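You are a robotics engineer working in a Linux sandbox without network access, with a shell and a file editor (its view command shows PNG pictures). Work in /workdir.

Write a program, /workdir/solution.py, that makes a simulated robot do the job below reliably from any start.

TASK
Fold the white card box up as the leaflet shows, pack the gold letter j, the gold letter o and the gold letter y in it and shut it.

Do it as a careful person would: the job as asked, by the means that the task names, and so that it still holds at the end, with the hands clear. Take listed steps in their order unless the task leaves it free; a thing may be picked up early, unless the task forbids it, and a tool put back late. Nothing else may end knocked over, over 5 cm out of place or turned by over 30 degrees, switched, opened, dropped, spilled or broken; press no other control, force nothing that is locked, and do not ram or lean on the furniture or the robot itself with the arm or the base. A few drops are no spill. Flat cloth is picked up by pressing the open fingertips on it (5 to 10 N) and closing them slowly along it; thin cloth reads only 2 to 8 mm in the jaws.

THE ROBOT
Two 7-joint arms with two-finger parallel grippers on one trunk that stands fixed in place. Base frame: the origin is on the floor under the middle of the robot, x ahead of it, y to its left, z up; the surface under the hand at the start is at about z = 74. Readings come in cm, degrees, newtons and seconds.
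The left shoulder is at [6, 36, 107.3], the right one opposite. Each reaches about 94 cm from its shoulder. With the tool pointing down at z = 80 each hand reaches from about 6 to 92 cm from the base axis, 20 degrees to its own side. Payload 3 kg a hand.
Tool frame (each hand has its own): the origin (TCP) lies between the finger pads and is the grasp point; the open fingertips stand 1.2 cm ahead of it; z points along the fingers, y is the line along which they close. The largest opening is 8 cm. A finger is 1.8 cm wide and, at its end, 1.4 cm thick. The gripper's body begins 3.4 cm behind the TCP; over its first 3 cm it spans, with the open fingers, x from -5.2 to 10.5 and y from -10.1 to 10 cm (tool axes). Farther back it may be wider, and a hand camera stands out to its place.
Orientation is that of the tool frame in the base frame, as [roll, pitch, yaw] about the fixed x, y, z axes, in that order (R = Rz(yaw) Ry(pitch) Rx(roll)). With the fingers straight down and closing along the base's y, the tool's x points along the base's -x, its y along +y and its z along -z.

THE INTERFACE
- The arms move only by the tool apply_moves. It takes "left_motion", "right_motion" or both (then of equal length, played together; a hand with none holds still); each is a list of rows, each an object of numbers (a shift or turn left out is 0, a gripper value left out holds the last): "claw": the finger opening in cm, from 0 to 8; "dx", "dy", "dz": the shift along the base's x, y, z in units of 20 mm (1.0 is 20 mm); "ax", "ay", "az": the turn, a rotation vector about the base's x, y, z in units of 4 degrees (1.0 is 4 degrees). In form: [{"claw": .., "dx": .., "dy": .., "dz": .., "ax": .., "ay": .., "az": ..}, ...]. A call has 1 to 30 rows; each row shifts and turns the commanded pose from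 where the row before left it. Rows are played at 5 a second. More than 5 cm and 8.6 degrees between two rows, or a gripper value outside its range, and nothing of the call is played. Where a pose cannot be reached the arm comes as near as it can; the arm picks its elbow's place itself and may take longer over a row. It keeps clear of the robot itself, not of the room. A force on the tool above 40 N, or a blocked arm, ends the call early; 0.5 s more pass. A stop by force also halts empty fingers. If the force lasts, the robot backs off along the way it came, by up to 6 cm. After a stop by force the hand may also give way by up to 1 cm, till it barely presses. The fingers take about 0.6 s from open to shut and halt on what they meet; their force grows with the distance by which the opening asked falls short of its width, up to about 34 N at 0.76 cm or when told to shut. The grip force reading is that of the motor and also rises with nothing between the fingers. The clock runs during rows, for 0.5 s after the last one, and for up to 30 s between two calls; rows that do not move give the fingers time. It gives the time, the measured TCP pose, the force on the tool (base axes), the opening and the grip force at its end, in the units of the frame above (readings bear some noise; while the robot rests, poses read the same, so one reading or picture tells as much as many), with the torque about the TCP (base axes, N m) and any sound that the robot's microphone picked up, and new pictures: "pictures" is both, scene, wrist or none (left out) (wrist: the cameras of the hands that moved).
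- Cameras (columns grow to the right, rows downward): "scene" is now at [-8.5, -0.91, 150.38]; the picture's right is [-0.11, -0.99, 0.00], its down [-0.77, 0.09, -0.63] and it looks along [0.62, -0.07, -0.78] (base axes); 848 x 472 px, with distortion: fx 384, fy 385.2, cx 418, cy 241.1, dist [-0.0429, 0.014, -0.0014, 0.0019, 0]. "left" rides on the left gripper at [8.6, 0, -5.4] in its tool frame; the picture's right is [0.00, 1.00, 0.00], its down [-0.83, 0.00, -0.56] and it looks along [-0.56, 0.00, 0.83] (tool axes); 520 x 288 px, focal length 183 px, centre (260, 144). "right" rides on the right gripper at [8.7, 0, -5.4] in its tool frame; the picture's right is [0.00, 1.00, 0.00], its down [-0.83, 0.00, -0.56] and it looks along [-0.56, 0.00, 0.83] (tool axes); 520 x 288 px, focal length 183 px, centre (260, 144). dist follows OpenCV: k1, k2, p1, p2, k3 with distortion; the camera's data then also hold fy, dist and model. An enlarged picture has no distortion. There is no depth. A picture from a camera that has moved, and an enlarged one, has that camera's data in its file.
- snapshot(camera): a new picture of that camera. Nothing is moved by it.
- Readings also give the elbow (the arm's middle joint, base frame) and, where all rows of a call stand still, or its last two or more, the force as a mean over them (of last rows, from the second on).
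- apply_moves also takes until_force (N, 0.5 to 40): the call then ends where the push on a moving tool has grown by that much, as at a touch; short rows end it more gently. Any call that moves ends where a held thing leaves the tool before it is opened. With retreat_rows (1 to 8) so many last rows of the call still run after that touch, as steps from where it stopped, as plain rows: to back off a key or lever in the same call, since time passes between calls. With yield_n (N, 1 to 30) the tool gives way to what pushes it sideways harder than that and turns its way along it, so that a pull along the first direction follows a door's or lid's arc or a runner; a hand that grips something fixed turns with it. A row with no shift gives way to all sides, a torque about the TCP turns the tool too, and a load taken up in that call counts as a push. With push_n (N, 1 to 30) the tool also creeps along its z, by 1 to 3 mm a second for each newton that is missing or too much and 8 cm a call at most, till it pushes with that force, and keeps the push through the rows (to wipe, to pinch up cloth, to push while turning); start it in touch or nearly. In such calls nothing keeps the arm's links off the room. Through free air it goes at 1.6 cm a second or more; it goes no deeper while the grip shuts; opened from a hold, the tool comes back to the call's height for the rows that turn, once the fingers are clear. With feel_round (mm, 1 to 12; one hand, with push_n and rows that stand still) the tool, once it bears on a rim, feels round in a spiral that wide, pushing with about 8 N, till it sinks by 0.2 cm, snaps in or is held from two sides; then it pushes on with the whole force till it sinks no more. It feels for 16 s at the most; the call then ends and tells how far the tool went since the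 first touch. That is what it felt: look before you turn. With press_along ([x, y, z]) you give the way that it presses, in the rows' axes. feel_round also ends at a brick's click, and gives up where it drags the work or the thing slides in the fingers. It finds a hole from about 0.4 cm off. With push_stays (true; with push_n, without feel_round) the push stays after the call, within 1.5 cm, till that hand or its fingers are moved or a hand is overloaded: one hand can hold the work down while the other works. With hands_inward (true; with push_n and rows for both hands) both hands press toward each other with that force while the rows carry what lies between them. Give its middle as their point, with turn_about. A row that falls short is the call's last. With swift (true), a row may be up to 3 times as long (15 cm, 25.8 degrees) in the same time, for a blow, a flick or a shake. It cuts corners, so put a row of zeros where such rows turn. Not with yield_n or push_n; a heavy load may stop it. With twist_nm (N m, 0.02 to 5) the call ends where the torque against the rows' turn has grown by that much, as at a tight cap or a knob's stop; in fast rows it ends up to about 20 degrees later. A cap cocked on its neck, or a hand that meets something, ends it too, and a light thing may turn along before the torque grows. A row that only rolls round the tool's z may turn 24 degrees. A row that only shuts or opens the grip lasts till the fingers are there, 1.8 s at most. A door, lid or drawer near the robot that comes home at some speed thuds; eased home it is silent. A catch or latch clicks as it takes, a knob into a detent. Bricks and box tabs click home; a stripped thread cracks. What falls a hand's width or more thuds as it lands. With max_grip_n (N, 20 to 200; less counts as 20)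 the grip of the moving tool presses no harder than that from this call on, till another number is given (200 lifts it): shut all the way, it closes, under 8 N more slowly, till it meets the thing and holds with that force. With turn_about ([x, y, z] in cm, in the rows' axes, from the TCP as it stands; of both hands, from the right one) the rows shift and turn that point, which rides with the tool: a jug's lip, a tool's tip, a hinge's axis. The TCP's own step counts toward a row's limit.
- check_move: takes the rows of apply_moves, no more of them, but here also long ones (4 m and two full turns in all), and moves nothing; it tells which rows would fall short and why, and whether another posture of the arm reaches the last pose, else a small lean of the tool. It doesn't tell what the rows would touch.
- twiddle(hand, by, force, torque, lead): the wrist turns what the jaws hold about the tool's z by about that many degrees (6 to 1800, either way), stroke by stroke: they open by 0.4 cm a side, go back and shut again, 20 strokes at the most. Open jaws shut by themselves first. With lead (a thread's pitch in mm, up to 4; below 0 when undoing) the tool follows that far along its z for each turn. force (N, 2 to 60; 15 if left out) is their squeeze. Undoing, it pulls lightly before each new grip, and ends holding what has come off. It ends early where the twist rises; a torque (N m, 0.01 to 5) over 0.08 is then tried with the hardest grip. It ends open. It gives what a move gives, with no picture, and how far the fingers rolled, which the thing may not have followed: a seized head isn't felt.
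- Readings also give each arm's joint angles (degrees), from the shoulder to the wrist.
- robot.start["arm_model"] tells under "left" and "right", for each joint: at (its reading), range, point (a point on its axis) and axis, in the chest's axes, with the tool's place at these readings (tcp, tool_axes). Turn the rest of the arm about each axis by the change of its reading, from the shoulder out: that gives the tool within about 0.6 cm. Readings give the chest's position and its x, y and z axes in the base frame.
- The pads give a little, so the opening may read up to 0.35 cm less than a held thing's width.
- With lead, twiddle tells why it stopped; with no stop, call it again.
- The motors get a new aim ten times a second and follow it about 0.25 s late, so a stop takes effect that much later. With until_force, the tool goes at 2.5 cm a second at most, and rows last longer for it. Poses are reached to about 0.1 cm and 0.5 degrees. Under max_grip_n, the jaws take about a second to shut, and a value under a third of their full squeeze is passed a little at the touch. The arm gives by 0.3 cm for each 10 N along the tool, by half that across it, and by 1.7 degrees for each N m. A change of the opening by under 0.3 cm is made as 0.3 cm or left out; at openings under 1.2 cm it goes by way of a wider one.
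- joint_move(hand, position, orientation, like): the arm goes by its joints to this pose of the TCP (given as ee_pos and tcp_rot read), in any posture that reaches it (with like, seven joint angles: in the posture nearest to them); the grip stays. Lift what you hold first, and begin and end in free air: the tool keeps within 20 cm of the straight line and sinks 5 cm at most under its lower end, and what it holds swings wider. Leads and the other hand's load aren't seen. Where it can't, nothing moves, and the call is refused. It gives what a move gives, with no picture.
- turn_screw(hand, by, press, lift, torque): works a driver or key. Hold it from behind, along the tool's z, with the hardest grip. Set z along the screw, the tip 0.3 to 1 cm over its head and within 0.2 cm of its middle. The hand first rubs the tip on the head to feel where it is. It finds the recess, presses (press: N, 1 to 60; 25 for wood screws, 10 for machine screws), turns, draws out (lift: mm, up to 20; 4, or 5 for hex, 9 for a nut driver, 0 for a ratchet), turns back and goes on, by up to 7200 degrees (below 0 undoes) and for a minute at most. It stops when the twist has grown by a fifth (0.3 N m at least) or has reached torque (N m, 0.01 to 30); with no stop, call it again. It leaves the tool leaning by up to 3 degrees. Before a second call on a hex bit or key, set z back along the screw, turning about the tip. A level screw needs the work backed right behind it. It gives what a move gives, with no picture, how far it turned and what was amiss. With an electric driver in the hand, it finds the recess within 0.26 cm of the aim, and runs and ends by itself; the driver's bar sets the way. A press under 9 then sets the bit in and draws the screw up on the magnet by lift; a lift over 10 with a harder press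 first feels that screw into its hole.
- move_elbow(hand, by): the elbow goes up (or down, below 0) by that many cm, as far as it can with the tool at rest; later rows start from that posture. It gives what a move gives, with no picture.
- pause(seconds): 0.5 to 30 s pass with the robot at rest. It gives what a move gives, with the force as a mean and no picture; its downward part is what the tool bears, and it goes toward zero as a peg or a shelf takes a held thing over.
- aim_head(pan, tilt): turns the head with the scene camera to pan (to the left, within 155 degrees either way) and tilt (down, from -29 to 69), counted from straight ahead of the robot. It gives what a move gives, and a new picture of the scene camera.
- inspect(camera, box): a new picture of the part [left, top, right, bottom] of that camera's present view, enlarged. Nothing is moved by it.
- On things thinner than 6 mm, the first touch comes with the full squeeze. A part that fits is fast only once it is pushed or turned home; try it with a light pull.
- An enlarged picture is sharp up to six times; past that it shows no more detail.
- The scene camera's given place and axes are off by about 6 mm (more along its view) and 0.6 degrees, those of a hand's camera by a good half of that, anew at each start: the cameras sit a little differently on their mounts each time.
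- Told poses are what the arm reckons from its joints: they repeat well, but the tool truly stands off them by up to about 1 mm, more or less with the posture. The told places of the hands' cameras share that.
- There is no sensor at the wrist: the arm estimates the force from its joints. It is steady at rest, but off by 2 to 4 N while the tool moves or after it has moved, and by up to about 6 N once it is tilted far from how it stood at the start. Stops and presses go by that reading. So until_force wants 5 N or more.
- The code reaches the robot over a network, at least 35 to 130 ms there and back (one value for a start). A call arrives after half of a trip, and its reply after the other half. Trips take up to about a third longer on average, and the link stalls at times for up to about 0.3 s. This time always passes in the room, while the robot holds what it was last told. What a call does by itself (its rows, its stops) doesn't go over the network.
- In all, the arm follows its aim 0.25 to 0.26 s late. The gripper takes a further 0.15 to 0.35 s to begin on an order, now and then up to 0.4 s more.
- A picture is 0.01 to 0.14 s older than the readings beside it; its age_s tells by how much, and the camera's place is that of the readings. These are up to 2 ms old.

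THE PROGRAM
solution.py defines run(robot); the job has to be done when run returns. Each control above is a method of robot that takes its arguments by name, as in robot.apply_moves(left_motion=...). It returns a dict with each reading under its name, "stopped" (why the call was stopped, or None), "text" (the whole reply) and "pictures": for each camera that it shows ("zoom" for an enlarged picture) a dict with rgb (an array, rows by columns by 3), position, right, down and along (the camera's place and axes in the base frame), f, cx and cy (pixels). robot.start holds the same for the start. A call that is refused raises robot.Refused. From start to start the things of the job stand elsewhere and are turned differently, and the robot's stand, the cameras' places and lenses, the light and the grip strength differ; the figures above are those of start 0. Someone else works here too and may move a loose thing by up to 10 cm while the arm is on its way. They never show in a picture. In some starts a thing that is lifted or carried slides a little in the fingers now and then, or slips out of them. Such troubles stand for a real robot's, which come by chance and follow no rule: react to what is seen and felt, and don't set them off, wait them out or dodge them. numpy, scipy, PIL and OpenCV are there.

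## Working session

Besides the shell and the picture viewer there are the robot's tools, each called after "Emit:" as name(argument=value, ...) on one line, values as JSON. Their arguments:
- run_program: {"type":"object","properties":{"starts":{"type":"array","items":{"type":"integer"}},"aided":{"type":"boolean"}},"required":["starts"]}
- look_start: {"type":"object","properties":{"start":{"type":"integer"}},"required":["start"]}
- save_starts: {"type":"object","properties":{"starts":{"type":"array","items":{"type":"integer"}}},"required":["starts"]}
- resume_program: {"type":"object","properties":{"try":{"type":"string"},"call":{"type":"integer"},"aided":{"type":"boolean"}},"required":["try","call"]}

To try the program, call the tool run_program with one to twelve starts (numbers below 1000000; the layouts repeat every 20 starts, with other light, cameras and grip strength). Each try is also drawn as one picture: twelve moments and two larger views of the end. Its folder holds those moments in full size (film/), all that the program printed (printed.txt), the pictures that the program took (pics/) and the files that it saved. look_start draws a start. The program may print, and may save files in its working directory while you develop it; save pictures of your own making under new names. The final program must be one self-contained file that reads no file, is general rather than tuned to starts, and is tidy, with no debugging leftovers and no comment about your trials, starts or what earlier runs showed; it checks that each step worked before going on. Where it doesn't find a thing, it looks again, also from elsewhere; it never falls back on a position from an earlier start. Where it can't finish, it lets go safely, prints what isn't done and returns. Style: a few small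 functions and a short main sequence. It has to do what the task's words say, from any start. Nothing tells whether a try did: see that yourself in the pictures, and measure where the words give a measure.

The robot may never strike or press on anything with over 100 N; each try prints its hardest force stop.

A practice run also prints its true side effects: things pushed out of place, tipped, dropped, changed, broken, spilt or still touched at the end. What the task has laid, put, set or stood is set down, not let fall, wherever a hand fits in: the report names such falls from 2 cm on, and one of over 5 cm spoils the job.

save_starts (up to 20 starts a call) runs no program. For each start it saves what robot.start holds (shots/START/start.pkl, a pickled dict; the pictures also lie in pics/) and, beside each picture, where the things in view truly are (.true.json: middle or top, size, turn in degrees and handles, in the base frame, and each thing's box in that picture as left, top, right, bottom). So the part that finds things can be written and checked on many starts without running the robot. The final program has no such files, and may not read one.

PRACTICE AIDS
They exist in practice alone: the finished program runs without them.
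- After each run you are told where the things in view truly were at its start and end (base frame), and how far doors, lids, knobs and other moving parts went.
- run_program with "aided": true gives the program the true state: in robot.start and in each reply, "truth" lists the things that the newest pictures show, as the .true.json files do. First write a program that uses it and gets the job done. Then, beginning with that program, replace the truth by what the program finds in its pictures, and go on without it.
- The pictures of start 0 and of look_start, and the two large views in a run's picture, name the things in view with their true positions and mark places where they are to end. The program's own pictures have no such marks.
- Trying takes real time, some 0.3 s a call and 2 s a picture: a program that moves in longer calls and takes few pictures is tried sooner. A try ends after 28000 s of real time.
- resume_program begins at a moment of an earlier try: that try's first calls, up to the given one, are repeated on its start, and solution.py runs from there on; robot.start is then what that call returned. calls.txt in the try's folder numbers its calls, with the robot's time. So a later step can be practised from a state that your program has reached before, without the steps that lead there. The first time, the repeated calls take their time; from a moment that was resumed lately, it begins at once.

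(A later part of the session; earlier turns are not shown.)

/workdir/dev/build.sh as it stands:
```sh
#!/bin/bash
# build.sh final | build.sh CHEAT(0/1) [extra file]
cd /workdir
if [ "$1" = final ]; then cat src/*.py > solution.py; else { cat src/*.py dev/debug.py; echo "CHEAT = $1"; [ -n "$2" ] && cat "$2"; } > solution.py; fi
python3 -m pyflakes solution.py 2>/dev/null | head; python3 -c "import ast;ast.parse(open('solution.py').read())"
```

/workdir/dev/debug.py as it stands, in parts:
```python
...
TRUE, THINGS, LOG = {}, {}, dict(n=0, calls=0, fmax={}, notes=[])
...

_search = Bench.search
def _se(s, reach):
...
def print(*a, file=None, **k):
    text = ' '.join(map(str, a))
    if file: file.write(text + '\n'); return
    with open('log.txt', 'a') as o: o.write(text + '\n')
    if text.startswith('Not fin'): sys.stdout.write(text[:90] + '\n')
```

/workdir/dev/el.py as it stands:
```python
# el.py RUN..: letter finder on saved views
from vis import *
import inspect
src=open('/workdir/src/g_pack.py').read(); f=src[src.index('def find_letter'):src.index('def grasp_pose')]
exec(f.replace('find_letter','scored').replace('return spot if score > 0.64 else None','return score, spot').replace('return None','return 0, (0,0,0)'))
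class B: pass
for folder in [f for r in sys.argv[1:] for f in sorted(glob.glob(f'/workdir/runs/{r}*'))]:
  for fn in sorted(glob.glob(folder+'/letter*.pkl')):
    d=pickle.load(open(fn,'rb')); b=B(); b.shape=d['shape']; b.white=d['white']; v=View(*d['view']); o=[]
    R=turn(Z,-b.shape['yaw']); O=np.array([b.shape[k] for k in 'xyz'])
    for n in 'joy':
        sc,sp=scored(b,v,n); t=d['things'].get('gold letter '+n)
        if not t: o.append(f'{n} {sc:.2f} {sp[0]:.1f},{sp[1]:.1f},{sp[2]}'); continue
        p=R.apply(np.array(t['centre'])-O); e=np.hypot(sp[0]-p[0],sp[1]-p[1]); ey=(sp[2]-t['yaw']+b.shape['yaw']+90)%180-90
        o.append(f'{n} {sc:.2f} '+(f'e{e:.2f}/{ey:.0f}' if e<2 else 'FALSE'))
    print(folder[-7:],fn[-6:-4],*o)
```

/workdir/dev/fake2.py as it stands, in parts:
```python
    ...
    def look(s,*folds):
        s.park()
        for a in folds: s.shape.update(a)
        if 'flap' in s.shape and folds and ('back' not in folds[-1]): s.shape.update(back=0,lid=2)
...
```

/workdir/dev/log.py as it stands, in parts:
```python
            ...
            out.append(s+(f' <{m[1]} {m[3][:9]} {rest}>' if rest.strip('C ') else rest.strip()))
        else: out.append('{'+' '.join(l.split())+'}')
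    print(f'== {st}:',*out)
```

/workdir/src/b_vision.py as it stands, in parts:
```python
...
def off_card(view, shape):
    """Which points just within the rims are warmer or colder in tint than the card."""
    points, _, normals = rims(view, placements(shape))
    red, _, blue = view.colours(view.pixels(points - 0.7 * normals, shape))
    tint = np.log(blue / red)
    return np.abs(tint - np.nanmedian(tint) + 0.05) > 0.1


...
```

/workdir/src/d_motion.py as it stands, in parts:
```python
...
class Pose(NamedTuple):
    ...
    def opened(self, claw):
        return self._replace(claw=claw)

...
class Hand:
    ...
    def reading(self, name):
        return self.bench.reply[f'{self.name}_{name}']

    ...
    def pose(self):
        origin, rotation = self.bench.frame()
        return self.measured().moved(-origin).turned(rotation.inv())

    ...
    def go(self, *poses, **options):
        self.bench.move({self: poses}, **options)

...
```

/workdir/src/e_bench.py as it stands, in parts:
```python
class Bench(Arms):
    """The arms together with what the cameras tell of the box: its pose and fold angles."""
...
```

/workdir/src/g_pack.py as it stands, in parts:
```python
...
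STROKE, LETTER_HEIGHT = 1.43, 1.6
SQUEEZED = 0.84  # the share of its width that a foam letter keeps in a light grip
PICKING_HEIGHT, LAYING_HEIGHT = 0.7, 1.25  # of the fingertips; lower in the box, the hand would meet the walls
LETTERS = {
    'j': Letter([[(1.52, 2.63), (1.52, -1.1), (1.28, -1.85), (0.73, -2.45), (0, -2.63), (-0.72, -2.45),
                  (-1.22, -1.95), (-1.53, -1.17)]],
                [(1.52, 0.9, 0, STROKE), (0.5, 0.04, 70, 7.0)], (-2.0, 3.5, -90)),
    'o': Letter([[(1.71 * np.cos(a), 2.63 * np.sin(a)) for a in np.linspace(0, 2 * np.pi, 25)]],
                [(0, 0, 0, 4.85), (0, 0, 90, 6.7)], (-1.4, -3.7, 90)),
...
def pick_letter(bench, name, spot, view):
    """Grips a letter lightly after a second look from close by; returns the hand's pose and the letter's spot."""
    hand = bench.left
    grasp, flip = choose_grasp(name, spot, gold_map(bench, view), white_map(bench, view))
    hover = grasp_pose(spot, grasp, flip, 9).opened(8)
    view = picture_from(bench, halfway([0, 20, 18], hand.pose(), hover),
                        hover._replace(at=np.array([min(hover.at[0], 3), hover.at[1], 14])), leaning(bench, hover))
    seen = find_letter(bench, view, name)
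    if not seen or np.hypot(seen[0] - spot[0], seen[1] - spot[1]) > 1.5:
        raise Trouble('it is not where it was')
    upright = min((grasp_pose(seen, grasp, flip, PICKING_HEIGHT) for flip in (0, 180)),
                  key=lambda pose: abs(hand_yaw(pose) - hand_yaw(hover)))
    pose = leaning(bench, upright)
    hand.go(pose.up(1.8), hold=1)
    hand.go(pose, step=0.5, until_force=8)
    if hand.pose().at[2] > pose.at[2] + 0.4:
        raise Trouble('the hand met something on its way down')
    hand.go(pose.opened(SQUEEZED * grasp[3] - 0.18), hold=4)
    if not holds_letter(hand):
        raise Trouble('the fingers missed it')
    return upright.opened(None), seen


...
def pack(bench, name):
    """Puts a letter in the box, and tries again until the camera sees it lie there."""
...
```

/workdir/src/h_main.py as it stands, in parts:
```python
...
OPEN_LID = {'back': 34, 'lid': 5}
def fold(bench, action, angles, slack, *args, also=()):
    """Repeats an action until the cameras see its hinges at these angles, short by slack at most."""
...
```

```bash
cd /workdir; cat runs/070*/log.txt | cut -c1-260
```

```text
284 j 11.1,36.1,330 true 11.1,36.0,0.8,333 t0 yaw-90
285 j 11.2,36.0,330 true 11.1,36.0,0.8,333 t0 yaw-50
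While packing the letter j: the fingers missed it
291 j None true 11.2,36.0,0.8,333 t0 yaw-90
292 j 11.2,36.1,330 true 11.2,36.0,0.8,333 t0 yaw-90
293 j 11.2,36.0,330 true 11.2,36.0,0.8,333 t0 yaw-50
While packing the letter j: the fingers missed it
299 j None true 11.3,36.0,0.8,331 t0 yaw-90
300 j 11.3,36.1,330 true 11.3,36.0,0.8,331 t0 yaw-90
301 j 11.5,36.1,330 true 11.3,36.0,0.8,331 t0 yaw-50
While packing the letter j: the fingers missed it
307 j None true 11.5,36.1,0.8,330 t0 yaw-90
308 j 11.5,36.1,330 true 11.5,36.1,0.8,330 t0 yaw-90
309 j 11.6,36.1,330 true 11.5,36.1,0.8,330 t0 yaw-50
While packing the letter j: the fingers missed it
315 j None true 11.6,36.1,0.8,329 t0 yaw-90
316 j 11.6,36.1,330 true 11.6,36.1,0.8,329 t0 yaw-90
317 j 11.7,36.1,330 true 11.6,36.1,0.8,329 t0 yaw-50
While packing the letter j: the fingers missed it
323 j None true 4.2,32.9,0.8,325 t0 yaw-90
324 j 4.2,32.9,324 true 4.2,32.9,0.8,325 t0 yaw-90
325 j 4.3,32.9,324 true 4.2,32.9,0.8,325 t0 yaw-56
While packing the letter j: the fingers missed it
331 j None true 4.4,32.8,0.8,321 t0 yaw-90
332 j 4.5,32.9,321 true 4.4,32.8,0.8,321 t0 yaw-90
333 j 4.6,32.7,321 true 4.4,32.8,0.8,321 t0 yaw-59
While packing the letter j: the fingers missed it
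339 j None true 4.6,32.8,0.8,318 t0 yaw-90
340 j 4.7,32.9,318 true 4.6,32.8,0.8,318 t0 yaw-90
341 j 4.8,32.9,318 true 4.6,32.8,0.8,318 t0 yaw-62
While packing the letter j: the fingers missed it
347 j None true 4.8,32.8,0.8,317 t0 yaw-90
348 j 4.8,32.9,315 true 4.8,32.8,0.8,317 t0 yaw-90
Not finished: could not pack the letter j
```

```bash
cd /workdir; sed -n 1,9p runs/070*/trace.txt | cut -c1-110; grep -h "pick_letter" runs/064_start9/trace.txt | cut -c1-90 | sed -n '4p;8p;12p'
```

```text
284 picture_from:1006 l [ 52.25  13.44 101.14] F[-2  0  0] g7.99/0.0 q[-54  46  95 122 -54  80 -26]
285 picture_from:1006 l [61.95 24.26 85.27] F[-2  0  0] g7.99/0.0 q[-52  54  68 118 -63  57   0]
286 pick_letter:1042 l [62.02 24.09 78.8 ] F[ 0 -1 -1] g7.99/0.0 q[-47  59  61 116 -70  53   3]
287 pick_letter:1043 l [62.03 24.1  77.01] F[ 0 -1  1] g7.99/0.2 q[-46  61  59 115 -72  52   4]
288 pick_letter:1046 l [62.03 24.09 77.03] F[ 0 -1  1] g5.78/2.4 q[-46  61  59 115 -72  52   3]
289 set_down:1073 l [62.03 24.1  76.98] F[ 0 -1  1] g7.67/0.0 q[-46  61  59 115 -72  52   3]
290 set_down:1074 l [61.96 24.15 86.1 ] F[ 1 -1 -2] g7.67/0.0 q[-53  53  70 118 -63  58   0]
291 picture_from:1006 l [ 49.94 -11.43  95.07] F[ 0 -1 -1] g7.99/0.0 q[-11  57  76 100 -58  73 -11]
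292 picture_from:1006 l [ 52.2   13.52 101.12] F[-2  0 -2] g7.99/0.1 q[-54  47  96 122 -54  81 -26]
294 pick_letter:1018 l [62.53 24.02 78.77] F[0 0 0] g7.99 q[-48  62  62 114 -71  55  -3]
303 pick_letter:1019 l [49.42 24.69 77.03] F[ 0 -1  1] g6.48 q[-55  48  59 138 -76  41  58
312 pick_letter:1022 l [49.47 24.89 77.09] F[-1 -1  4] g2.92 q[-56  48  59 138 -76  41  58
```

```bash
cd /workdir; sed -i 's/^SQUEEZED = 0.84/SQUEEZED = 0.72/; s/grasp\[3\] - 0.18/grasp[3] - 0.15/; s/grasp_force.) > 4/grasp_force'"'"') > 3.5/' src/g_pack.py; grep -n "SQUEEZED\|grasp_force" src/g_pack.py;  python3 dev/res.py 064_start9 283 <<'EOF'
for name in LETTERS:
    pack(bench, name)
bench.look(OPEN_LID)
fold(bench, shut_lid, {'back': 88, 'lid': 94}, 7)
print([k for k in bench.reply])
EOF
```

```text
11:SQUEEZED = 0.72  # the share of its width that a foam letter keeps in a light grip
138:    return hand.reading('grasp_force') > 3.5
158:    hand.go(pose.opened(SQUEEZED * grasp[3] - 0.15), hold=4)
185:    hand.go(hand.pose().opened(min(hand.reading('finger_gap') / SQUEEZED + 0.8, 8)), hold=3)
283 t674 raise_folded_lid a405 back=0 lid=6 mv 0.0,-0.0,-0 err -0.07 -0.03 0.2 r
```

Emit:
resume_program(try="064_start9", call=283, aided=true)

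```text
start 9: the program ran to its end; ended at 820 s after 57 calls; force stops 0; side effects: none; picture: runs/071_start9/film.png
truly, at the start (base frame, cm): white card box middle [51.1, -10.6, 75.3], turned 175.0 degrees; gold letter j middle [61.5, 24.3, 76.0], turned -28.0 degrees; white card box inside top [51.1, -10.8, 75.5], turned 175.0 degrees; gold letter o middle [49.4, 24.5, 76.0], turned -91.0 degrees; gold letter y middle [36.7, 22.4, 76.0], turned 98.0 degrees; white card box back wall middle [50.2, -21.4, 75.3], turned to -0.0 degrees (shut 90.0, open 0.0); white card box left side middle [62.4, -11.5, 75.3], turned to -0.0 degrees (shut 90.0, open 0.0); white card box left back ear middle [61.5, -22.3, 75.3], turned to 0.0 degrees (shut 90.0, open 0.0); white card box right side middle [39.9, -9.6, 75.3], turned to -0.0 degrees (shut 90.0, open 0.0); white card box right back ear middle [39.0, -20.3, 75.3], turned to 0.0 degrees (shut 90.0, open 0.0); packing board middle [61.5, -4.1, 74.6], turned -87.0 degrees; white card box front wall middle [52.1, 0.2, 75.3], turned to -0.0 degrees (shut 90.0, open 0.0); white card box lid middle [49.3, -31.6, 75.3], turned to 0.0 degrees (shut 90.0, open 0.0); box leaflet middle [77.1, -3.2, 88.5], turned -87.0 degrees; white card box left front ear middle [63.3, -0.8, 75.3], turned to -0.0 degrees (shut 90.0, open 0.0); white card box wall top middle [52.3, 3.2, 75.3], turned to -0.0 degrees (shut 90.0, open 0.0)
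truly, at the end (base frame, cm): white card box wall top middle [50.1, -3.3, 80.7], turned to 81.3 degrees (shut 90.0, open 0.0); white card box front wall middle [50.1, -3.0, 78.0], turned to 89.5 degrees (shut 90.0, open 0.0); white card box inner wall middle [50.1, -3.7, 78.1], turned to 97.8 degrees (shut 90.0, open 0.0); white card box lid flap middle [50.1, -4.2, 77.9], turned to 85.7 degrees (shut 90.0, open 0.0); white card box lid middle [50.0, -11.9, 80.4], turned to 94.1 degrees (shut 90.0, open 0.0); white card box right lid wing middle [41.8, -11.5, 78.3], turned to 88.0 degrees (shut 90.0, open 0.0); white card box right side middle [41.4, -11.1, 78.0], turned to 89.6 degrees (shut 90.0, open 0.0); white card box left side middle [58.7, -11.3, 78.0], turned to 89.6 degrees (shut 90.0, open 0.0); packing board middle [61.5, -4.1, 74.6], turned -87.0 degrees; white card box back wall middle [50.0, -19.4, 78.0], turned to 87.7 degrees (shut 90.0, open 0.0); box leaflet middle [77.1, -3.3, 88.5], turned -87.0 degrees
truly, parts that move: white card box back wall turns from 90 (shut) to 0 (open) degrees: -0 at the start, -0 to 90.6 on the way, 87.7 at the end; white card box left side turns from 90 (shut) to 0 (open) degrees: -0 at the start, -0 to 89.6 on the way, 89.6 at the end; white card box left back ear turns from 90 (shut) to 0 (open) degrees: 0 at the start, 0 to 91.6 on the way, 89.7 at the end; white card box right side turns from 90 (shut) to 0 (open) degrees: -0 at the start, -0 to 89.6 on the way, 89.6 at the end; white card box right back ear turns from 90 (shut) to 0 (open) degrees: 0 at the start, 0 to 91.9 on the way, 89.8 at the end; white card box front wall turns from 90 (shut) to 0 (open) degrees: -0 at the start, -0 to 90.5 on the way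, 89.5 at the end; white card box lid turns from 90 (shut) to 0 (open) degrees: 0 at the start, 0 to 94.1 on the way, 94.1 at the end; white card box left front ear turns from 90 (shut) to 0 (open) degrees: -0 at the start, -0 to -0 on the way, -0 at the end
```

```bash
cd /workdir; cat runs/071*/log.txt | cut -c1-300; grep "pick_letter:1046\|carry_letter\|set_down:107[23]" runs/071*/trace.txt | cut -c1-80
```

```text
284 j 11.1,36.1,330 true 11.1,36.0,0.8,333 t0 yaw-90
285 j 11.2,36.0,330 true 11.1,36.0,0.8,333 t0 yaw-50
294 j -2.4,3.2,264 true -2.4,3.4,1.1,266 t0 yaw-90
295 o -1.0,36.1,267 true -1.0,35.9,0.8,270 t0 yaw-90
296 o -0.9,36.1,267 true -1.0,35.9,0.8,270 t0 yaw-3
306 o -1.4,-3.8,288 true -1.3,-3.7,1.1,93 t0 yaw-90
307 y -13.8,33.8,102 true -13.7,33.7,0.8,99 t0 yaw-90
308 y -13.8,33.6,102 true -13.7,33.7,0.8,99 t0 yaw-168
318 y 4.6,-0.2,180 true 4.6,-0.2,1.1,180 t0 yaw-90 pick_letter:1046 stopped in row 5 (left hand): the held thing left the tool; th
319 t764 look a328 back=30 lid=6 mv -0.0,0.0,-0 err -0.00 0.04 0.4 rim:49/80 inner:105/99
340 t820 shut_lid a104 back=88 lid=94 mv 0.2,0.3,-0 err -0.11 0.09 0.5 rim:46/81 inner:105/98 flap:66/86 search -0.9,0.1,-0
['stopped', 'text', 'clock', 'left_ee_pos', 'left_tcp_rot', 'left_contact_force', 'left_mean force', 'left_moment', 'left_finger_gap', 'left_grasp_force', 'left_joint angles', 'left_elbow', 'right_ee_pos', 'right_tcp_rot', 'right_contact_force', 'right_mean force', 'right_moment', 'right_finger_gap'
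288 pick_letter:1046 l [62.02 24.07 77.02] F[ 0 -1  1] g5.02/6.1 q[-46  61  59 1
289 carry_letter:1061 l [48.   -8.47 83.81] F[0 1 0] g5.02/6.5 q[-14  65  71 108
290 carry_letter:1065 l [47.93 -8.43 79.51] F[ 0 -1  1] g5.02/6.3 q[-12  68  66 
291 set_down:1072 l [47.82 -8.41 77.55] F[0 0 1] g5.02/6.0 q[-11  70  65 107 -76
292 set_down:1073 l [47.78 -8.39 77.5 ] F[0 0 1] g7.8/0.1 q[-11  70  65 107 -76 
299 pick_letter:1046 l [49.53 24.53 77.17] F[0 0 1] g3.51/6.7 q[-54  47  59 138 
300 carry_letter:1061 l [49.75 -3.22 83.91] F[-1  1 -1] g3.51/6.4 q[-22  64  72 
301 carry_letter:1061 l [ 48.43 -15.2   83.88] F[-1  0  0] g3.51/6.9 q[ -4  73  
302 carry_letter:1065 l [ 48.43 -15.19  79.65] F[0 0 1] g3.51/6.7 q[ -3  76  70 
303 set_down:1072 l [ 48.33 -15.21  77.63] F[-1 -1  1] g3.51/6.7 q[ -2  78  68  
304 set_down:1073 l [ 48.29 -15.22  77.62] F[ 0 -1 -1] g5.7/0.0 q[ -2  78  68  9
311 pick_letter:1046 l [38.26 22.73 77.07] F[-1 -1  0] g0.89/32.6 q[-74  69  71 
312 pick_letter:1046 l [38.31 22.58 77.08] F[-2 -1  0] g0.73/32.7 q[-73  69  71 
313 carry_letter:1061 l [ 54.43 -10.22  83.85] F[-1  0 -1] g0.73/32.7 q[-11  76 
314 carry_letter:1065 l [ 54.5  -10.2   79.59] F[-1 -2  1] g0.73/33.1 q[ -9  78 
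315 set_down:1072 l [ 54.51 -10.21  77.59] F[-1 -1  1] g0.73/33.1 q[ -8  80  70 
316 set_down:1073 l [ 54.49 -10.22  77.57] F[-1 -1  0] g1.81/0.1 q[ -8  80  70  
```

```bash
cd /workdir
python3 - <<'EOF'
p='/workdir/src/g_pack.py'; s=open(p).read()
s=s.replace("hand.go(pose.opened(SQUEEZED * grasp[3] - 0.15), hold=4)","hand.go(pose.opened(max(SQUEEZED * grasp[3] - 0.15, 1.05)), hold=4, max_grip_n=20)").replace("grasp_force') > 3.5","grasp_force') > 2")
open(p,'w').write(s)
p='/workdir/dev/debug.py'; s=open(p).read()
s=s.replace("_search = Bench.search","""_carry = carry_letter
def carry_letter(bench, *a):
    LOG['notes'].append('grip %s/%s' % (bench.left.reading('finger_gap'), bench.left.reading('grasp_force'))); return _carry(bench, *a)

_search = Bench.search""")
open(p,'w').write(s)
p='/workdir/dev/log.py'; s=open(p).read()
s=s.replace("        else: out.append('{'","""        elif (m:=re.match(r'(\\d+) ([joy]) (\\S+) true (\\S+),(\\S+),(\\S+),(\\S+) t(\\d+) yaw(\\S+)(.*)',l)):
            if m[3]=='None': s='None'
            else:
                u,v,y=map(float,m[3].split(',')); e=max(abs(u-float(m[4])),abs(v-float(m[5])))
                s=(f'{u:.1f},{v:.1f}' if v<8 else f'{u:.0f},{v:.0f}' if m[9]=='-90' else 'y'+m[9])+(f'(ERR{e:.1f})' if e>.3 else '')+(f'(tilt{m[8]} z{m[6]})' if int(m[8])>3 else '')
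            out.append(m[2]+':'+s+' '.join(['']+m[10].split()))
        else: out.append('{'""")
open(p,'w').write(s)
EOF
python3 dev/log.py 071; dev/build.sh 0
```

```text
== 9: j:11,36 j:y-50 j:-2.4,3.2 o:-1,36 o:y-3 o:-1.4,-3.8 y:-14,34 y:y-168 y:4.6,-0.2 30/6 88/94 <340 shut_lid flap:66/86 search -0.9,0.1,-0> {['stopped', 'text', 'clock', 'left_ee_pos', 'left_tcp_rot', 'left_contact_force', 'left_mean force', 'left_moment', 'left_finger_gap', 'left_grasp_force', 'left_joint angles', 'left_elbow', 'right_ee_pos', 'right_tcp_rot', 'right_contact_force', 'right_mean force', 'right_moment', 'right_finger_gap', 'right_grasp_force', 'right_joint angles', 'right_elbow', "left joints allow a turn about the tool's z of", "right joints allow a turn about the tool's z of", 'chest position', 'chest axes', 'head pan, tilt', 'truth', 'pictures']}
```

Emit:
run_program(starts=[32,23,30,24,38,35], aided=true)

```text
start 32: the program ran to its end; ended at 531 s after 223 calls; force stops 1, the hardest at 46 N; side effects: none; picture: runs/072_start32/film.png
truly, at the start (base frame, cm): white card box middle [43.1, -17.3, 75.3], turned -180.0 degrees; gold letter j middle [62.0, 9.6, 76.0], turned -70.0 degrees; white card box inside top [43.1, -17.5, 75.5], turned -180.0 degrees; gold letter o middle [52.8, 8.9, 76.0], turned -25.0 degrees; gold letter y middle [32.3, 12.4, 76.0], turned 42.0 degrees; box leaflet middle [69.6, -20.0, 88.5], turned -90.0 degrees; white card box left back ear middle [54.4, -28.1, 75.3], turned to 0.0 degrees (shut 90.0, open 0.0); white card box left lid wing middle [53.3, -38.8, 75.3], turned to 0.0 degrees (shut 90.0, open 0.0); packing board middle [53.9, -20.0, 74.6], turned -90.0 degrees; red t-shirt middle [66.0, 32.5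, 77.6], its own corners (two of the hem, then the upper outer ends) [[65.6, 40.4, 74.5], [66.4, 33.2, 74.5], [56.2, 27.6, 74.5], [73.7, 38.0, 74.5]], the middle of its top edge [63.7, 24.1, 74.9], 20% lying open; white card box back wall middle [43.1, -28.2, 75.3], turned to -0.0 degrees (shut 90.0, open 0.0); white card box left side middle [54.4, -17.3, 75.3], turned to -0.0 degrees (shut 90.0, open 0.0); shirt basket middle [65.1, 32.8, 78.0], turned 180.0 degrees; white card box lid middle [43.1, -38.5, 75.3], turned to 0.0 degrees (shut 90.0, open 0.0); white card box lid flap middle [43.1, -48.3, 75.3], turned to 0.0 degrees (shut 90.0, open 0.0); white card box right back ear middle [31.8, -28.1, 75.3], turned to 0.0 degrees (shut 90.0, open 0.0)
truly, at the end (base frame, cm): white card box middle [36.9, -26.0, 75.3], turned 177.0 degrees; gold letter j middle [62.1, 9.5, 76.0], turned -70.0 degrees; white card box inside top [36.9, -26.2, 75.5], turned 177.0 degrees; gold letter o middle [52.8, 8.8, 76.0], turned -25.0 degrees; gold letter y middle [32.3, 12.4, 76.0], turned 42.0 degrees; white card box inner wall middle [37.6, -11.7, 79.7], turned to 5.8 degrees (shut 90.0, open 0.0); white card box wall top middle [37.6, -12.6, 76.9], turned to 53.2 degrees (shut 90.0, open 0.0); white card box right front ear middle [31.3, -17.7, 78.3], turned to 87.6 degrees (shut 90.0, open 0.0); white card box left front ear middle [43.3, -18.2, 78.3], turned to 85.2 degrees (shut 90.0, open 0.0); white card box front wall middle [37.4, -15.2, 76.0], turned to 13.7 degrees (shut 90.0, open 0.0); white card box right back ear middle [30.5, -33.7, 78.3], turned to 86.3 degrees (shut 90.0, open 0.0); white card box left back ear middle [42.4, -34.5, 78.3], turned to 83.1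 degrees (shut 90.0, open 0.0); white card box lid middle [35.8, -47.1, 75.3], turned to 0.0 degrees (shut 90.0, open 0.0); white card box back wall middle [36.3, -36.8, 75.3], turned to -0.0 degrees (shut 90.0, open 0.0); white card box right lid wing middle [25.5, -46.9, 75.4], turned to 0.0 degrees (shut 90.0, open 0.0); white card box lid flap middle [35.3, -56.9, 75.4], turned to 0.2 degrees (shut 90.0, open 0.0)
truly, parts that move: white card box left back ear turns from 90 (shut) to 0 (open) degrees: 0 at the start, -19 to 145 on the way, 83.1 at the end; white card box left lid wing turns from 90 (shut) to 0 (open) degrees: 0 at the start, 0 to 0.4 on the way, 0.4 at the end; white card box back wall turns from 90 (shut) to 0 (open) degrees: -0 at the start, -1.2 to 3.4 on the way, -0 at the end; white card box left side turns from 90 (shut) to 0 (open) degrees: -0 at the start, -0 to 144.7 on the way, 84.7 at the end; white card box lid turns from 90 (shut) to 0 (open) degrees: 0 at the start, -0.3 to 0.1 on the way, 0 at the end; white card box lid flap turns from 90 (shut) to 0 (open) degrees: 0 at the start, 0 to 0.3 on the way, 0.2 at the end; white card box right back ear turns from 90 (shut) to 0 (open) degrees: 0 at the start, -19.2 to 150.5 on the way, 86.3 at the end; white card box right lid wing turns from 90 (shut) to 0 (open) degrees: 0 at the start, 0 to 0 on the way, 0 at the end
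Not finished: could not raise lid

start 23: the program ran to its end; ended at 886 s after 367 calls; force stops 0; side effects: none; picture: runs/072_start23/film.png
truly, at the start (base frame, cm): white card box middle [62.8, -24.3, 75.3], turned -176.0 degrees; gold letter j middle [74.5, 3.3, 76.0], turned -164.0 degrees; white card box inside top [62.8, -24.5, 75.5], turned -176.0 degrees; gold letter o middle [82.1, 9.2, 76.0], turned -3.0 degrees; gold letter y middle [52.4, 8.1, 76.0], turned 74.0 degrees; white card box right back ear middle [52.3, -35.8, 75.3], turned to 0.0 degrees (shut 90.0, open 0.0); white card box right side middle [51.5, -25.1, 75.3], turned to 0.0 degrees (shut 90.0, open 0.0); white card box back wall middle [63.5, -35.1, 75.3], turned to -0.0 degrees (shut 90.0, open 0.0); white card box right lid wing middle [54.1, -46.4, 75.3], turned to 0.0 degrees (shut 90.0, open 0.0); white card box right front ear middle [50.7, -14.4, 75.3], turned to -0.0 degrees (shut 90.0, open 0.0); white card box lid middle [64.3, -45.4, 75.3], turned to -0.0 degrees (shut 90.0, open 0.0); white card box front wall middle [62.0, -13.5, 75.3], turned to -0.0 degrees (shut 90.0, open 0.0); white card box left back ear middle [74.8, -34.2, 75.3], turned to 0.0 degrees (shut 90.0, open 0.0); white card box wall top middle [61.8, -10.5, 75.3], turned to -0.0 degrees (shut 90.0, open 0.0); white card box left side middle [74.1, -23.5, 75.3], turned to -0.0 degrees (shut 90.0, open 0.0); white card box lid flap middle [65.0, -55.2, 75.3], turned to -0.0 degrees (shut 90.0, open 0.0)
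truly, at the end (base frame, cm): white card box wall top middle [54.5, -13.6, 80.7], turned to 87.9 degrees (shut 90.0, open 0.0); white card box front wall middle [54.5, -13.2, 78.0], turned to 89.5 degrees (shut 90.0, open 0.0); white card box inner wall middle [54.5, -13.9, 78.1], turned to 91.3 degrees (shut 90.0, open 0.0); white card box lid flap middle [54.5, -14.4, 78.0], turned to 86.3 degrees (shut 90.0, open 0.0); white card box lid middle [55.0, -22.1, 80.4], turned to 93.6 degrees (shut 90.0, open 0.0); white card box right lid wing middle [46.7, -22.3, 78.4], turned to 88.0 degrees (shut 90.0, open 0.0); white card box right side middle [46.3, -21.9, 78.0], turned to 89.5 degrees (shut 90.0, open 0.0); white card box left side middle [63.6, -20.9, 78.0], turned to 89.9 degrees (shut 90.0, open 0.0); white card box back wall middle [55.5, -29.6, 78.0], turned to 88.0 degrees (shut 90.0, open 0.0); packing board middle [74.6, -16.8, 74.6], turned -88.0 degrees; box leaflet middle [90.3, -16.3, 88.5], turned -88.0 degrees
truly, parts that move: white card box right back ear turns from 90 (shut) to 0 (open) degrees: 0 at the start, -15.9 to 153.6 on the way, 89.8 at the end; white card box right side turns from 90 (shut) to 0 (open) degrees: 0 at the start, -4.4 to 143.4 on the way, 89.5 at the end; white card box back wall turns from 90 (shut) to 0 (open) degrees: -0 at the start, -2.4 to 90.7 on the way, 88 at the end; white card box right lid wing turns from 90 (shut) to 0 (open) degrees: 0 at the start, 0 to 145.5 on the way, 88 at the end; white card box right front ear turns from 90 (shut) to 0 (open) degrees: -0 at the start, -15.3 to 149.1 on the way, 89.6 at the end; white card box lid turns from 90 (shut) to 0 (open) degrees: -0 at the start, -1.1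 to 93.6 on the way, 93.6 at the end; white card box front wall turns from 90 (shut) to 0 (open) degrees: -0 at the start, -0.3 to 90.5 on the way, 89.5 at the end; white card box left back ear turns from 90 (shut) to 0 (open) degrees: 0 at the start, -20.2 to 150.8 on the way, 89.5 at the end

start 30: the program ran to its end; ended at 1023 s after 425 calls; force stops 1, the hardest at 44 N; side effects: none; picture: runs/072_start30/film.png
truly, at the start (base frame, cm): white card box middle [68.0, -19.8, 75.3], turned -174.0 degrees; gold letter j middle [82.9, 12.5, 76.0], turned -110.0 degrees; white card box inside top [68.0, -19.9, 75.5], turned -174.0 degrees; gold letter o middle [67.8, 4.3, 76.0], turned 161.0 degrees; gold letter y middle [51.9, 0.1, 76.0], turned -76.0 degrees; white card box right back ear middle [57.9, -31.7, 75.3], turned to 0.0 degrees (shut 90.0, open 0.0); white card box right side middle [56.7, -21.0, 75.3], turned to -0.0 degrees (shut 90.0, open 0.0); white card box right lid wing middle [60.1, -42.2, 75.3], turned to 0.0 degrees (shut 90.0, open 0.0); white card box back wall middle [69.1, -30.5, 75.3], turned to -0.0 degrees (shut 90.0, open 0.0); white card box right front ear middle [55.6, -10.3, 75.3], turned to -0.0 degrees (shut 90.0, open 0.0); white card box lid middle [70.2, -40.8, 75.3], turned to 0.0 degrees (shut 90.0, open 0.0); white card box inner wall middle [66.1, -3.1, 75.3], turned to -0.0 degrees (shut 90.0, open 0.0); red t-shirt middle [86.0, 32.5, 77.6], its own corners (two of the hem, then the upper outer ends) [[85.6, 40.4, 74.5], [86.4, 33.2, 74.5], [76.2, 27.6, 74.5], [93.7, 38.0, 74.5]], the middle of its top edge [83.7, 24.1, 74.9], 20% lying open; white card box front wall middle [66.8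, -9.0, 75.3], turned to -0.0 degrees (shut 90.0, open 0.0); shirt basket middle [85.1, 32.8, 78.0], turned -180.0 degrees; white card box wall top middle [66.5, -6.0, 75.3], turned to -0.0 degrees (shut 90.0, open 0.0)
truly, at the end (base frame, cm): white card box middle [61.1, -19.2, 75.3], turned 174.0 degrees; gold letter j middle [59.4, -15.1, 76.3], turned -99.0 degrees; white card box inside top [61.1, -19.4, 75.5], turned 174.0 degrees; gold letter o middle [59.2, -22.9, 76.3], turned -99.0 degrees; gold letter y middle [65.6, -19.7, 76.3], turned 175.0 degrees; white card box lid flap middle [60.5, -24.6, 95.5], turned to 39.3 degrees (shut 90.0, open 0.0); white card box wall top middle [62.0, -11.4, 80.7], turned to 82.1 degrees (shut 90.0, open 0.0); white card box lid middle [60.1, -28.5, 86.9], turned to 54.2 degrees (shut 90.0, open 0.0); white card box front wall middle [62.1, -11.1, 78.0], turned to 89.5 degrees (shut 90.0, open 0.0); white card box right lid wing middle [52.0, -25.5, 86.6], turned to 84.9 degrees (shut 90.0, open 0.0); white card box left lid wing middle [68.6, -27.4, 86.6], turned to 86.2 degrees (shut 90.0, open 0.0); white card box right side middle [52.5, -18.2, 78.0], turned to 89.0 degrees (shut 90.0, open 0.0); white card box left side middle [69.7, -20.2, 78.0], turned to 89.8 degrees (shut 90.0, open 0.0); white card box back wall middle [60.0, -28.9, 77.4], turned to 51.7 degrees (shut 90.0, open 0.0); white card box right back ear middle [54.5, -26.4, 78.1], turned to 88.3 degrees (shut 90.0, open 0.0); white card box left back ear middle [65.9, -27.7, 78.0], turned to 87.2 degrees (shut 90.0, open 0.0)
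truly, parts that move: white card box right back ear turns from 90 (shut) to 0 (open) degrees: 0 at the start, -16.4 to 151.7 on the way, 88.3 at the end; white card box right side turns from 90 (shut) to 0 (open) degrees: -0 at the start, -1.6 to 143.6 on the way, 89 at the end; white card box right lid wing turns from 90 (shut) to 0 (open) degrees: 0 at the start, 0 to 143.5 on the way, 84.9 at the end; white card box back wall turns from 90 (shut) to 0 (open) degrees: -0 at the start, -2.3 to 91.1 on the way, 51.7 at the end; white card box right front ear turns from 90 (shut) to 0 (open) degrees: -0 at the start, -16.2 to 149.8 on the way, 89.6 at the end; white card box lid turns from 90 (shut) to 0 (open) degrees: 0 at the start, -1 to 89.8 on the way, 54.2 at the end; white card box inner wall turns from 90 (shut) to 0 (open) degrees: -0 at the start, -3.4 to 108.8 on the way, 97.1 at the end; white card box front wall turns from 90 (shut) to 0 (open) degrees: -0 at the start, -0.1 to 90.6 on the way, 89.5 at the end
Not finished: could not shut lid

start 24: the program ran to its end; ended at 524 s after 226 calls; force stops 4, the hardest at 64 N; side effects: none; picture: runs/072_start24/film.png
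truly, at the start (base frame, cm): white card box middle [57.3, -2.0, 75.3], turned 179.0 degrees; gold letter j middle [68.7, 28.4, 76.0], turned -104.0 degrees; white card box inside top [57.3, -2.1, 75.5], turned 179.0 degrees; gold letter o middle [56.3, 26.5, 76.0], turned -87.0 degrees; gold letter y middle [65.5, 20.5, 76.0], turned 82.0 degrees; white card box back wall middle [57.1, -12.8, 75.3], turned to -0.0 degrees (shut 90.0, open 0.0); white card box right back ear middle [45.8, -12.6, 75.3], turned to 0.0 degrees (shut 90.0, open 0.0); white card box lid middle [57.0, -23.1, 75.3], turned to 0.0 degrees (shut 90.0, open 0.0); white card box left back ear middle [68.4, -12.9, 75.3], turned to 0.0 degrees (shut 90.0, open 0.0); white card box right lid wing middle [46.8, -23.3, 75.3], turned to 0.0 degrees (shut 90.0, open 0.0); white card box right side middle [45.9, -1.9, 75.3], turned to -0.0 degrees (shut 90.0, open 0.0); packing board middle [68.0, -4.8, 74.6], turned -91.0 degrees; white card box left lid wing middle [67.3, -23.5, 75.3], turned to 0.0 degrees (shut 90.0, open 0.0); white card box left side middle [68.6, -2.1, 75.3], turned to -0.0 degrees (shut 90.0, open 0.0); white card box lid flap middle [56.9, -32.9, 75.3], turned to 0.0 degrees (shut 90.0, open 0.0); white card box front wall middle [57.4, 8.8, 75.3], turned to -0.0 degrees (shut 90.0, open 0.0)
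truly, at the end (base frame, cm): white card box middle [52.6, -3.7, 75.3], turned -176.0 degrees; gold letter j middle [68.8, 28.4, 76.0], turned -104.0 degrees; white card box inside top [52.6, -3.9, 75.5], turned -176.0 degrees; gold letter o middle [56.4, 26.5, 76.0], turned -87.0 degrees; gold letter y middle [65.6, 20.4, 76.0], turned 82.0 degrees; white card box inner wall middle [51.9, 5.2, 81.1], turned to 70.6 degrees (shut 90.0, open 0.0); white card box wall top middle [51.7, 7.7, 79.9], turned to 38.2 degrees (shut 90.0, open 0.0); white card box front wall middle [51.9, 6.1, 77.5], turned to 52.1 degrees (shut 90.0, open 0.0); white card box left front ear middle [57.9, 4.8, 78.2], turned to 85.6 degrees (shut 90.0, open 0.0); white card box right front ear middle [46.2, 3.8, 78.1], turned to 88.1 degrees (shut 90.0, open 0.0); white card box lid flap middle [54.8, -34.2, 76.6], turned to 33.6 degrees (shut 90.0, open 0.0); white card box right side middle [43.8, -4.3, 78.0], turned to 87.7 degrees (shut 90.0, open 0.0); white card box left side middle [61.4, -3.0, 78.0], turned to 85.2 degrees (shut 90.0, open 0.0); white card box lid middle [54.1, -24.8, 75.3], turned to -0.0 degrees (shut 90.0, open 0.0); white card box right lid wing middle [44.0, -25.9, 75.4], turned to 0.0 degrees (shut 90.0, open 0.0); white card box left lid wing middle [64.4, -24.3, 75.4], turned to 0.2 degrees (shut 90.0, open 0.0)
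truly, parts that move: white card box back wall turns from 90 (shut) to 0 (open) degrees: -0 at the start, -2.2 to 0.4 on the way, 0 at the end; white card box right back ear turns from 90 (shut) to 0 (open) degrees: 0 at the start, -23 to 149.8 on the way, 86.3 at the end; white card box lid turns from 90 (shut) to 0 (open) degrees: 0 at the start, -1.9 to 0.1 on the way, -0 at the end; white card box left back ear turns from 90 (shut) to 0 (open) degrees: 0 at the start, -18.8 to 150.1 on the way, 86.6 at the end; white card box right lid wing turns from 90 (shut) to 0 (open) degrees: 0 at the start, 0 to 0 on the way, 0 at the end; white card box right side turns from 90 (shut) to 0 (open) degrees: -0 at the start, -1.1 to 146 on the way, 87.7 at the end; white card box left lid wing turns from 90 (shut) to 0 (open) degrees: 0 at the start, 0 to 0.3 on the way, 0.2 at the end; white card box left side turns from 90 (shut) to 0 (open) degrees: -0 at the start, -0 to 144.6 on the way, 85.2 at the end
Not finished: could not raise lid

start 38: the program ran to its end; ended at 822 s after 341 calls; force stops 0; side effects: none; picture: runs/072_start38/film.png
truly, at the start (base frame, cm): white card box middle [48.3, -16.4, 75.3], turned -177.0 degrees; gold letter j middle [67.4, 15.4, 76.0], turned 178.0 degrees; white card box inside top [48.3, -16.6, 75.5], turned -177.0 degrees; gold letter o middle [59.4, 8.5, 76.0], turned 80.0 degrees; gold letter y middle [36.2, 3.8, 76.0], turned -52.0 degrees; white card box back wall middle [48.8, -27.2, 75.3], turned to -0.0 degrees (shut 90.0, open 0.0); white card box left back ear middle [60.1, -26.6, 75.3], turned to 0.0 degrees (shut 90.0, open 0.0); white card box left side middle [59.6, -15.8, 75.3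], turned to -0.0 degrees (shut 90.0, open 0.0); white card box right back ear middle [37.5, -27.8, 75.3], turned to 0.0 degrees (shut 90.0, open 0.0); white card box right side middle [37.0, -17.0, 75.3], turned to 0.0 degrees (shut 90.0, open 0.0); white card box lid middle [49.4, -37.5, 75.3], turned to 0.0 degrees (shut 90.0, open 0.0); packing board middle [60.3, -14.1, 74.6], turned -88.0 degrees; white card box front wall middle [47.7, -5.6, 75.3], turned to -0.0 degrees (shut 90.0, open 0.0); white card box left lid wing middle [59.6, -37.3, 75.3], turned to 0.0 degrees (shut 90.0, open 0.0); white card box right lid wing middle [39.2, -38.4, 75.3], turned to 0.0 degrees (shut 90.0, open 0.0); white card box left front ear middle [59.0, -5.1, 75.3], turned to -0.0 degrees (shut 90.0, open 0.0)
truly, at the end (base frame, cm): white card box wall top middle [48.0, -8.9, 80.7], turned to 85.0 degrees (shut 90.0, open 0.0); white card box front wall middle [48.0, -8.6, 78.0], turned to 89.5 degrees (shut 90.0, open 0.0); white card box inner wall middle [48.0, -9.3, 78.1], turned to 94.2 degrees (shut 90.0, open 0.0); white card box lid flap middle [48.0, -9.7, 77.8], turned to 85.3 degrees (shut 90.0, open 0.0); white card box lid middle [48.5, -17.4, 80.3], turned to 94.5 degrees (shut 90.0, open 0.0); white card box left side middle [57.1, -16.2, 78.0], turned to 89.7 degrees (shut 90.0, open 0.0); white card box right side middle [39.9, -17.3, 78.0], turned to 89.7 degrees (shut 90.0, open 0.0); white card box back wall middle [49.0, -25.0, 78.0], turned to 87.9 degrees (shut 90.0, open 0.0); packing board middle [60.3, -14.1, 74.6], turned -88.0 degrees; box leaflet middle [76.0, -13.5, 88.5], turned -88.0 degrees
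truly, parts that move: white card box back wall turns from 90 (shut) to 0 (open) degrees: -0 at the start, -0.3 to 90.6 on the way, 87.9 at the end; white card box left back ear turns from 90 (shut) to 0 (open) degrees: 0 at the start, -16.6 to 149.6 on the way, 89.5 at the end; white card box left side turns from 90 (shut) to 0 (open) degrees: -0 at the start, -0.1 to 143.7 on the way, 89.7 at the end; white card box right back ear turns from 90 (shut) to 0 (open) degrees: 0 at the start, -22.4 to 150.5 on the way, 89.9 at the end; white card box right side turns from 90 (shut) to 0 (open) degrees: 0 at the start, -0.1 to 145.9 on the way, 89.7 at the end; white card box lid turns from 90 (shut) to 0 (open) degrees: 0 at the start, -1.1 to 94.5 on the way, 94.5 at the end; white card box front wall turns from 90 (shut) to 0 (open) degrees: -0 at the start, -0 to 90.5 on the way, 89.5 at the end; white card box left lid wing turns from 90 (shut) to 0 (open) degrees: 0 at the start, 0 to 149.7 on the way, 88.1 at the end

start 35: the program ran to its end; ended at 623 s after 271 calls; force stops 4, the hardest at 52 N; side effects: none; picture: runs/072_start35/film.png
truly, at the start (base frame, cm): white card box middle [47.0, -5.7, 75.3], turned 174.0 degrees; gold letter j middle [60.8, 18.8, 76.0], turned -147.0 degrees; white card box inside top [47.0, -5.9, 75.5], turned 174.0 degrees; gold letter o middle [49.7, 17.6, 76.0], turned -141.0 degrees; gold letter y middle [38.1, 22.5, 76.0], turned 47.0 degrees; box leaflet middle [73.1, -10.9, 88.5], turned -96.0 degrees; white card box left back ear middle [57.2, -17.5, 75.3], turned to 0.0 degrees (shut 90.0, open 0.0); white card box left lid wing middle [55.1, -28.0, 75.3], turned to 0.0 degrees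 (shut 90.0, open 0.0); red t-shirt middle [66.0, 42.5, 77.6], its own corners (two of the hem, then the upper outer ends) [[65.6, 50.4, 74.5], [66.4, 43.2, 74.5], [56.2, 37.6, 74.5], [73.7, 48.0, 74.5]], the middle of its top edge [63.7, 34.1, 74.9], 20% lying open; shirt basket middle [65.1, 42.8, 78.0], turned -180.0 degrees; packing board middle [57.5, -9.4, 74.6], turned -96.0 degrees; white card box left side middle [58.3, -6.8, 75.3], turned to -0.0 degrees (shut 90.0, open 0.0); white card box back wall middle [45.9, -16.5, 75.3], turned to -0.0 degrees (shut 90.0, open 0.0); white card box inner wall middle [48.6, 11.0, 75.3], turned to -0.0 degrees (shut 90.0, open 0.0); white card box lid middle [45.0, -26.7, 75.3], turned to 0.0 degrees (shut 90.0, open 0.0); white card box wall top middle [48.3, 8.1, 75.3], turned to -0.0 degrees (shut 90.0, open 0.0)
truly, at the end (base frame, cm): white card box middle [45.7, -6.2, 75.3], turned 176.0 degrees; gold letter j middle [60.8, 18.8, 76.0], turned -147.0 degrees; white card box inside top [45.6, -6.4, 75.5], turned 176.0 degrees; gold letter o middle [49.7, 17.6, 76.0], turned -141.0 degrees; gold letter y middle [38.1, 22.5, 76.0], turned 47.0 degrees; white card box lid flap middle [43.9, -32.4, 89.2], turned to 0.8 degrees (shut 90.0, open 0.0); white card box inner wall middle [46.3, 2.7, 80.9], turned to 72.3 degrees (shut 90.0, open 0.0); white card box lid middle [44.4, -24.7, 83.0], turned to 5.8 degrees (shut 90.0, open 0.0); white card box wall top middle [46.4, 5.2, 79.8], turned to 40.5 degrees (shut 90.0, open 0.0); white card box right lid wing middle [35.1, -23.3, 84.5], turned to 54.1 degrees (shut 90.0, open 0.0); white card box left lid wing middle [53.8, -24.6, 84.5], turned to 54.4 degrees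 (shut 90.0, open 0.0); white card box front wall middle [46.3, 3.6, 77.4], turned to 51.3 degrees (shut 90.0, open 0.0); white card box right front ear middle [40.3, 2.2, 78.2], turned to 85.6 degrees (shut 90.0, open 0.0); white card box left front ear middle [52.1, 1.4, 78.2], turned to 86.9 degrees (shut 90.0, open 0.0); white card box right side middle [36.8, -5.6, 78.0], turned to 85.2 degrees (shut 90.0, open 0.0); white card box left side middle [54.5, -6.8, 78.0], turned to 86.0 degrees (shut 90.0, open 0.0)
truly, parts that move: white card box left back ear turns from 90 (shut) to 0 (open) degrees: 0 at the start, -22.6 to 149.1 on the way, 86.3 at the end; white card box left lid wing turns from 90 (shut) to 0 (open) degrees: 0 at the start, 0 to 103 on the way, 54.4 at the end; white card box left side turns from 90 (shut) to 0 (open) degrees: -0 at the start, -0 to 146.1 on the way, 86 at the end; white card box back wall turns from 90 (shut) to 0 (open) degrees: -0 at the start, -2.2 to 34.6 on the way, 33 at the end; white card box inner wall turns from 90 (shut) to 0 (open) degrees: -0 at the start, -0 to 124.7 on the way, 72.3 at the end; white card box lid turns from 90 (shut) to 0 (open) degrees: 0 at the start, -0.9 to 16.3 on the way, 5.8 at the end; white card box wall top turns from 90 (shut) to 0 (open) degrees: -0 at the start, -0.4 to 80.6 on the way, 40.5 at the end; white card box lid flap turns from 90 (shut) to 0 (open) degrees: 0 at the start, -11 to 17.6 on the way, 0.8 at the end
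Not finished: could not fold flap
```

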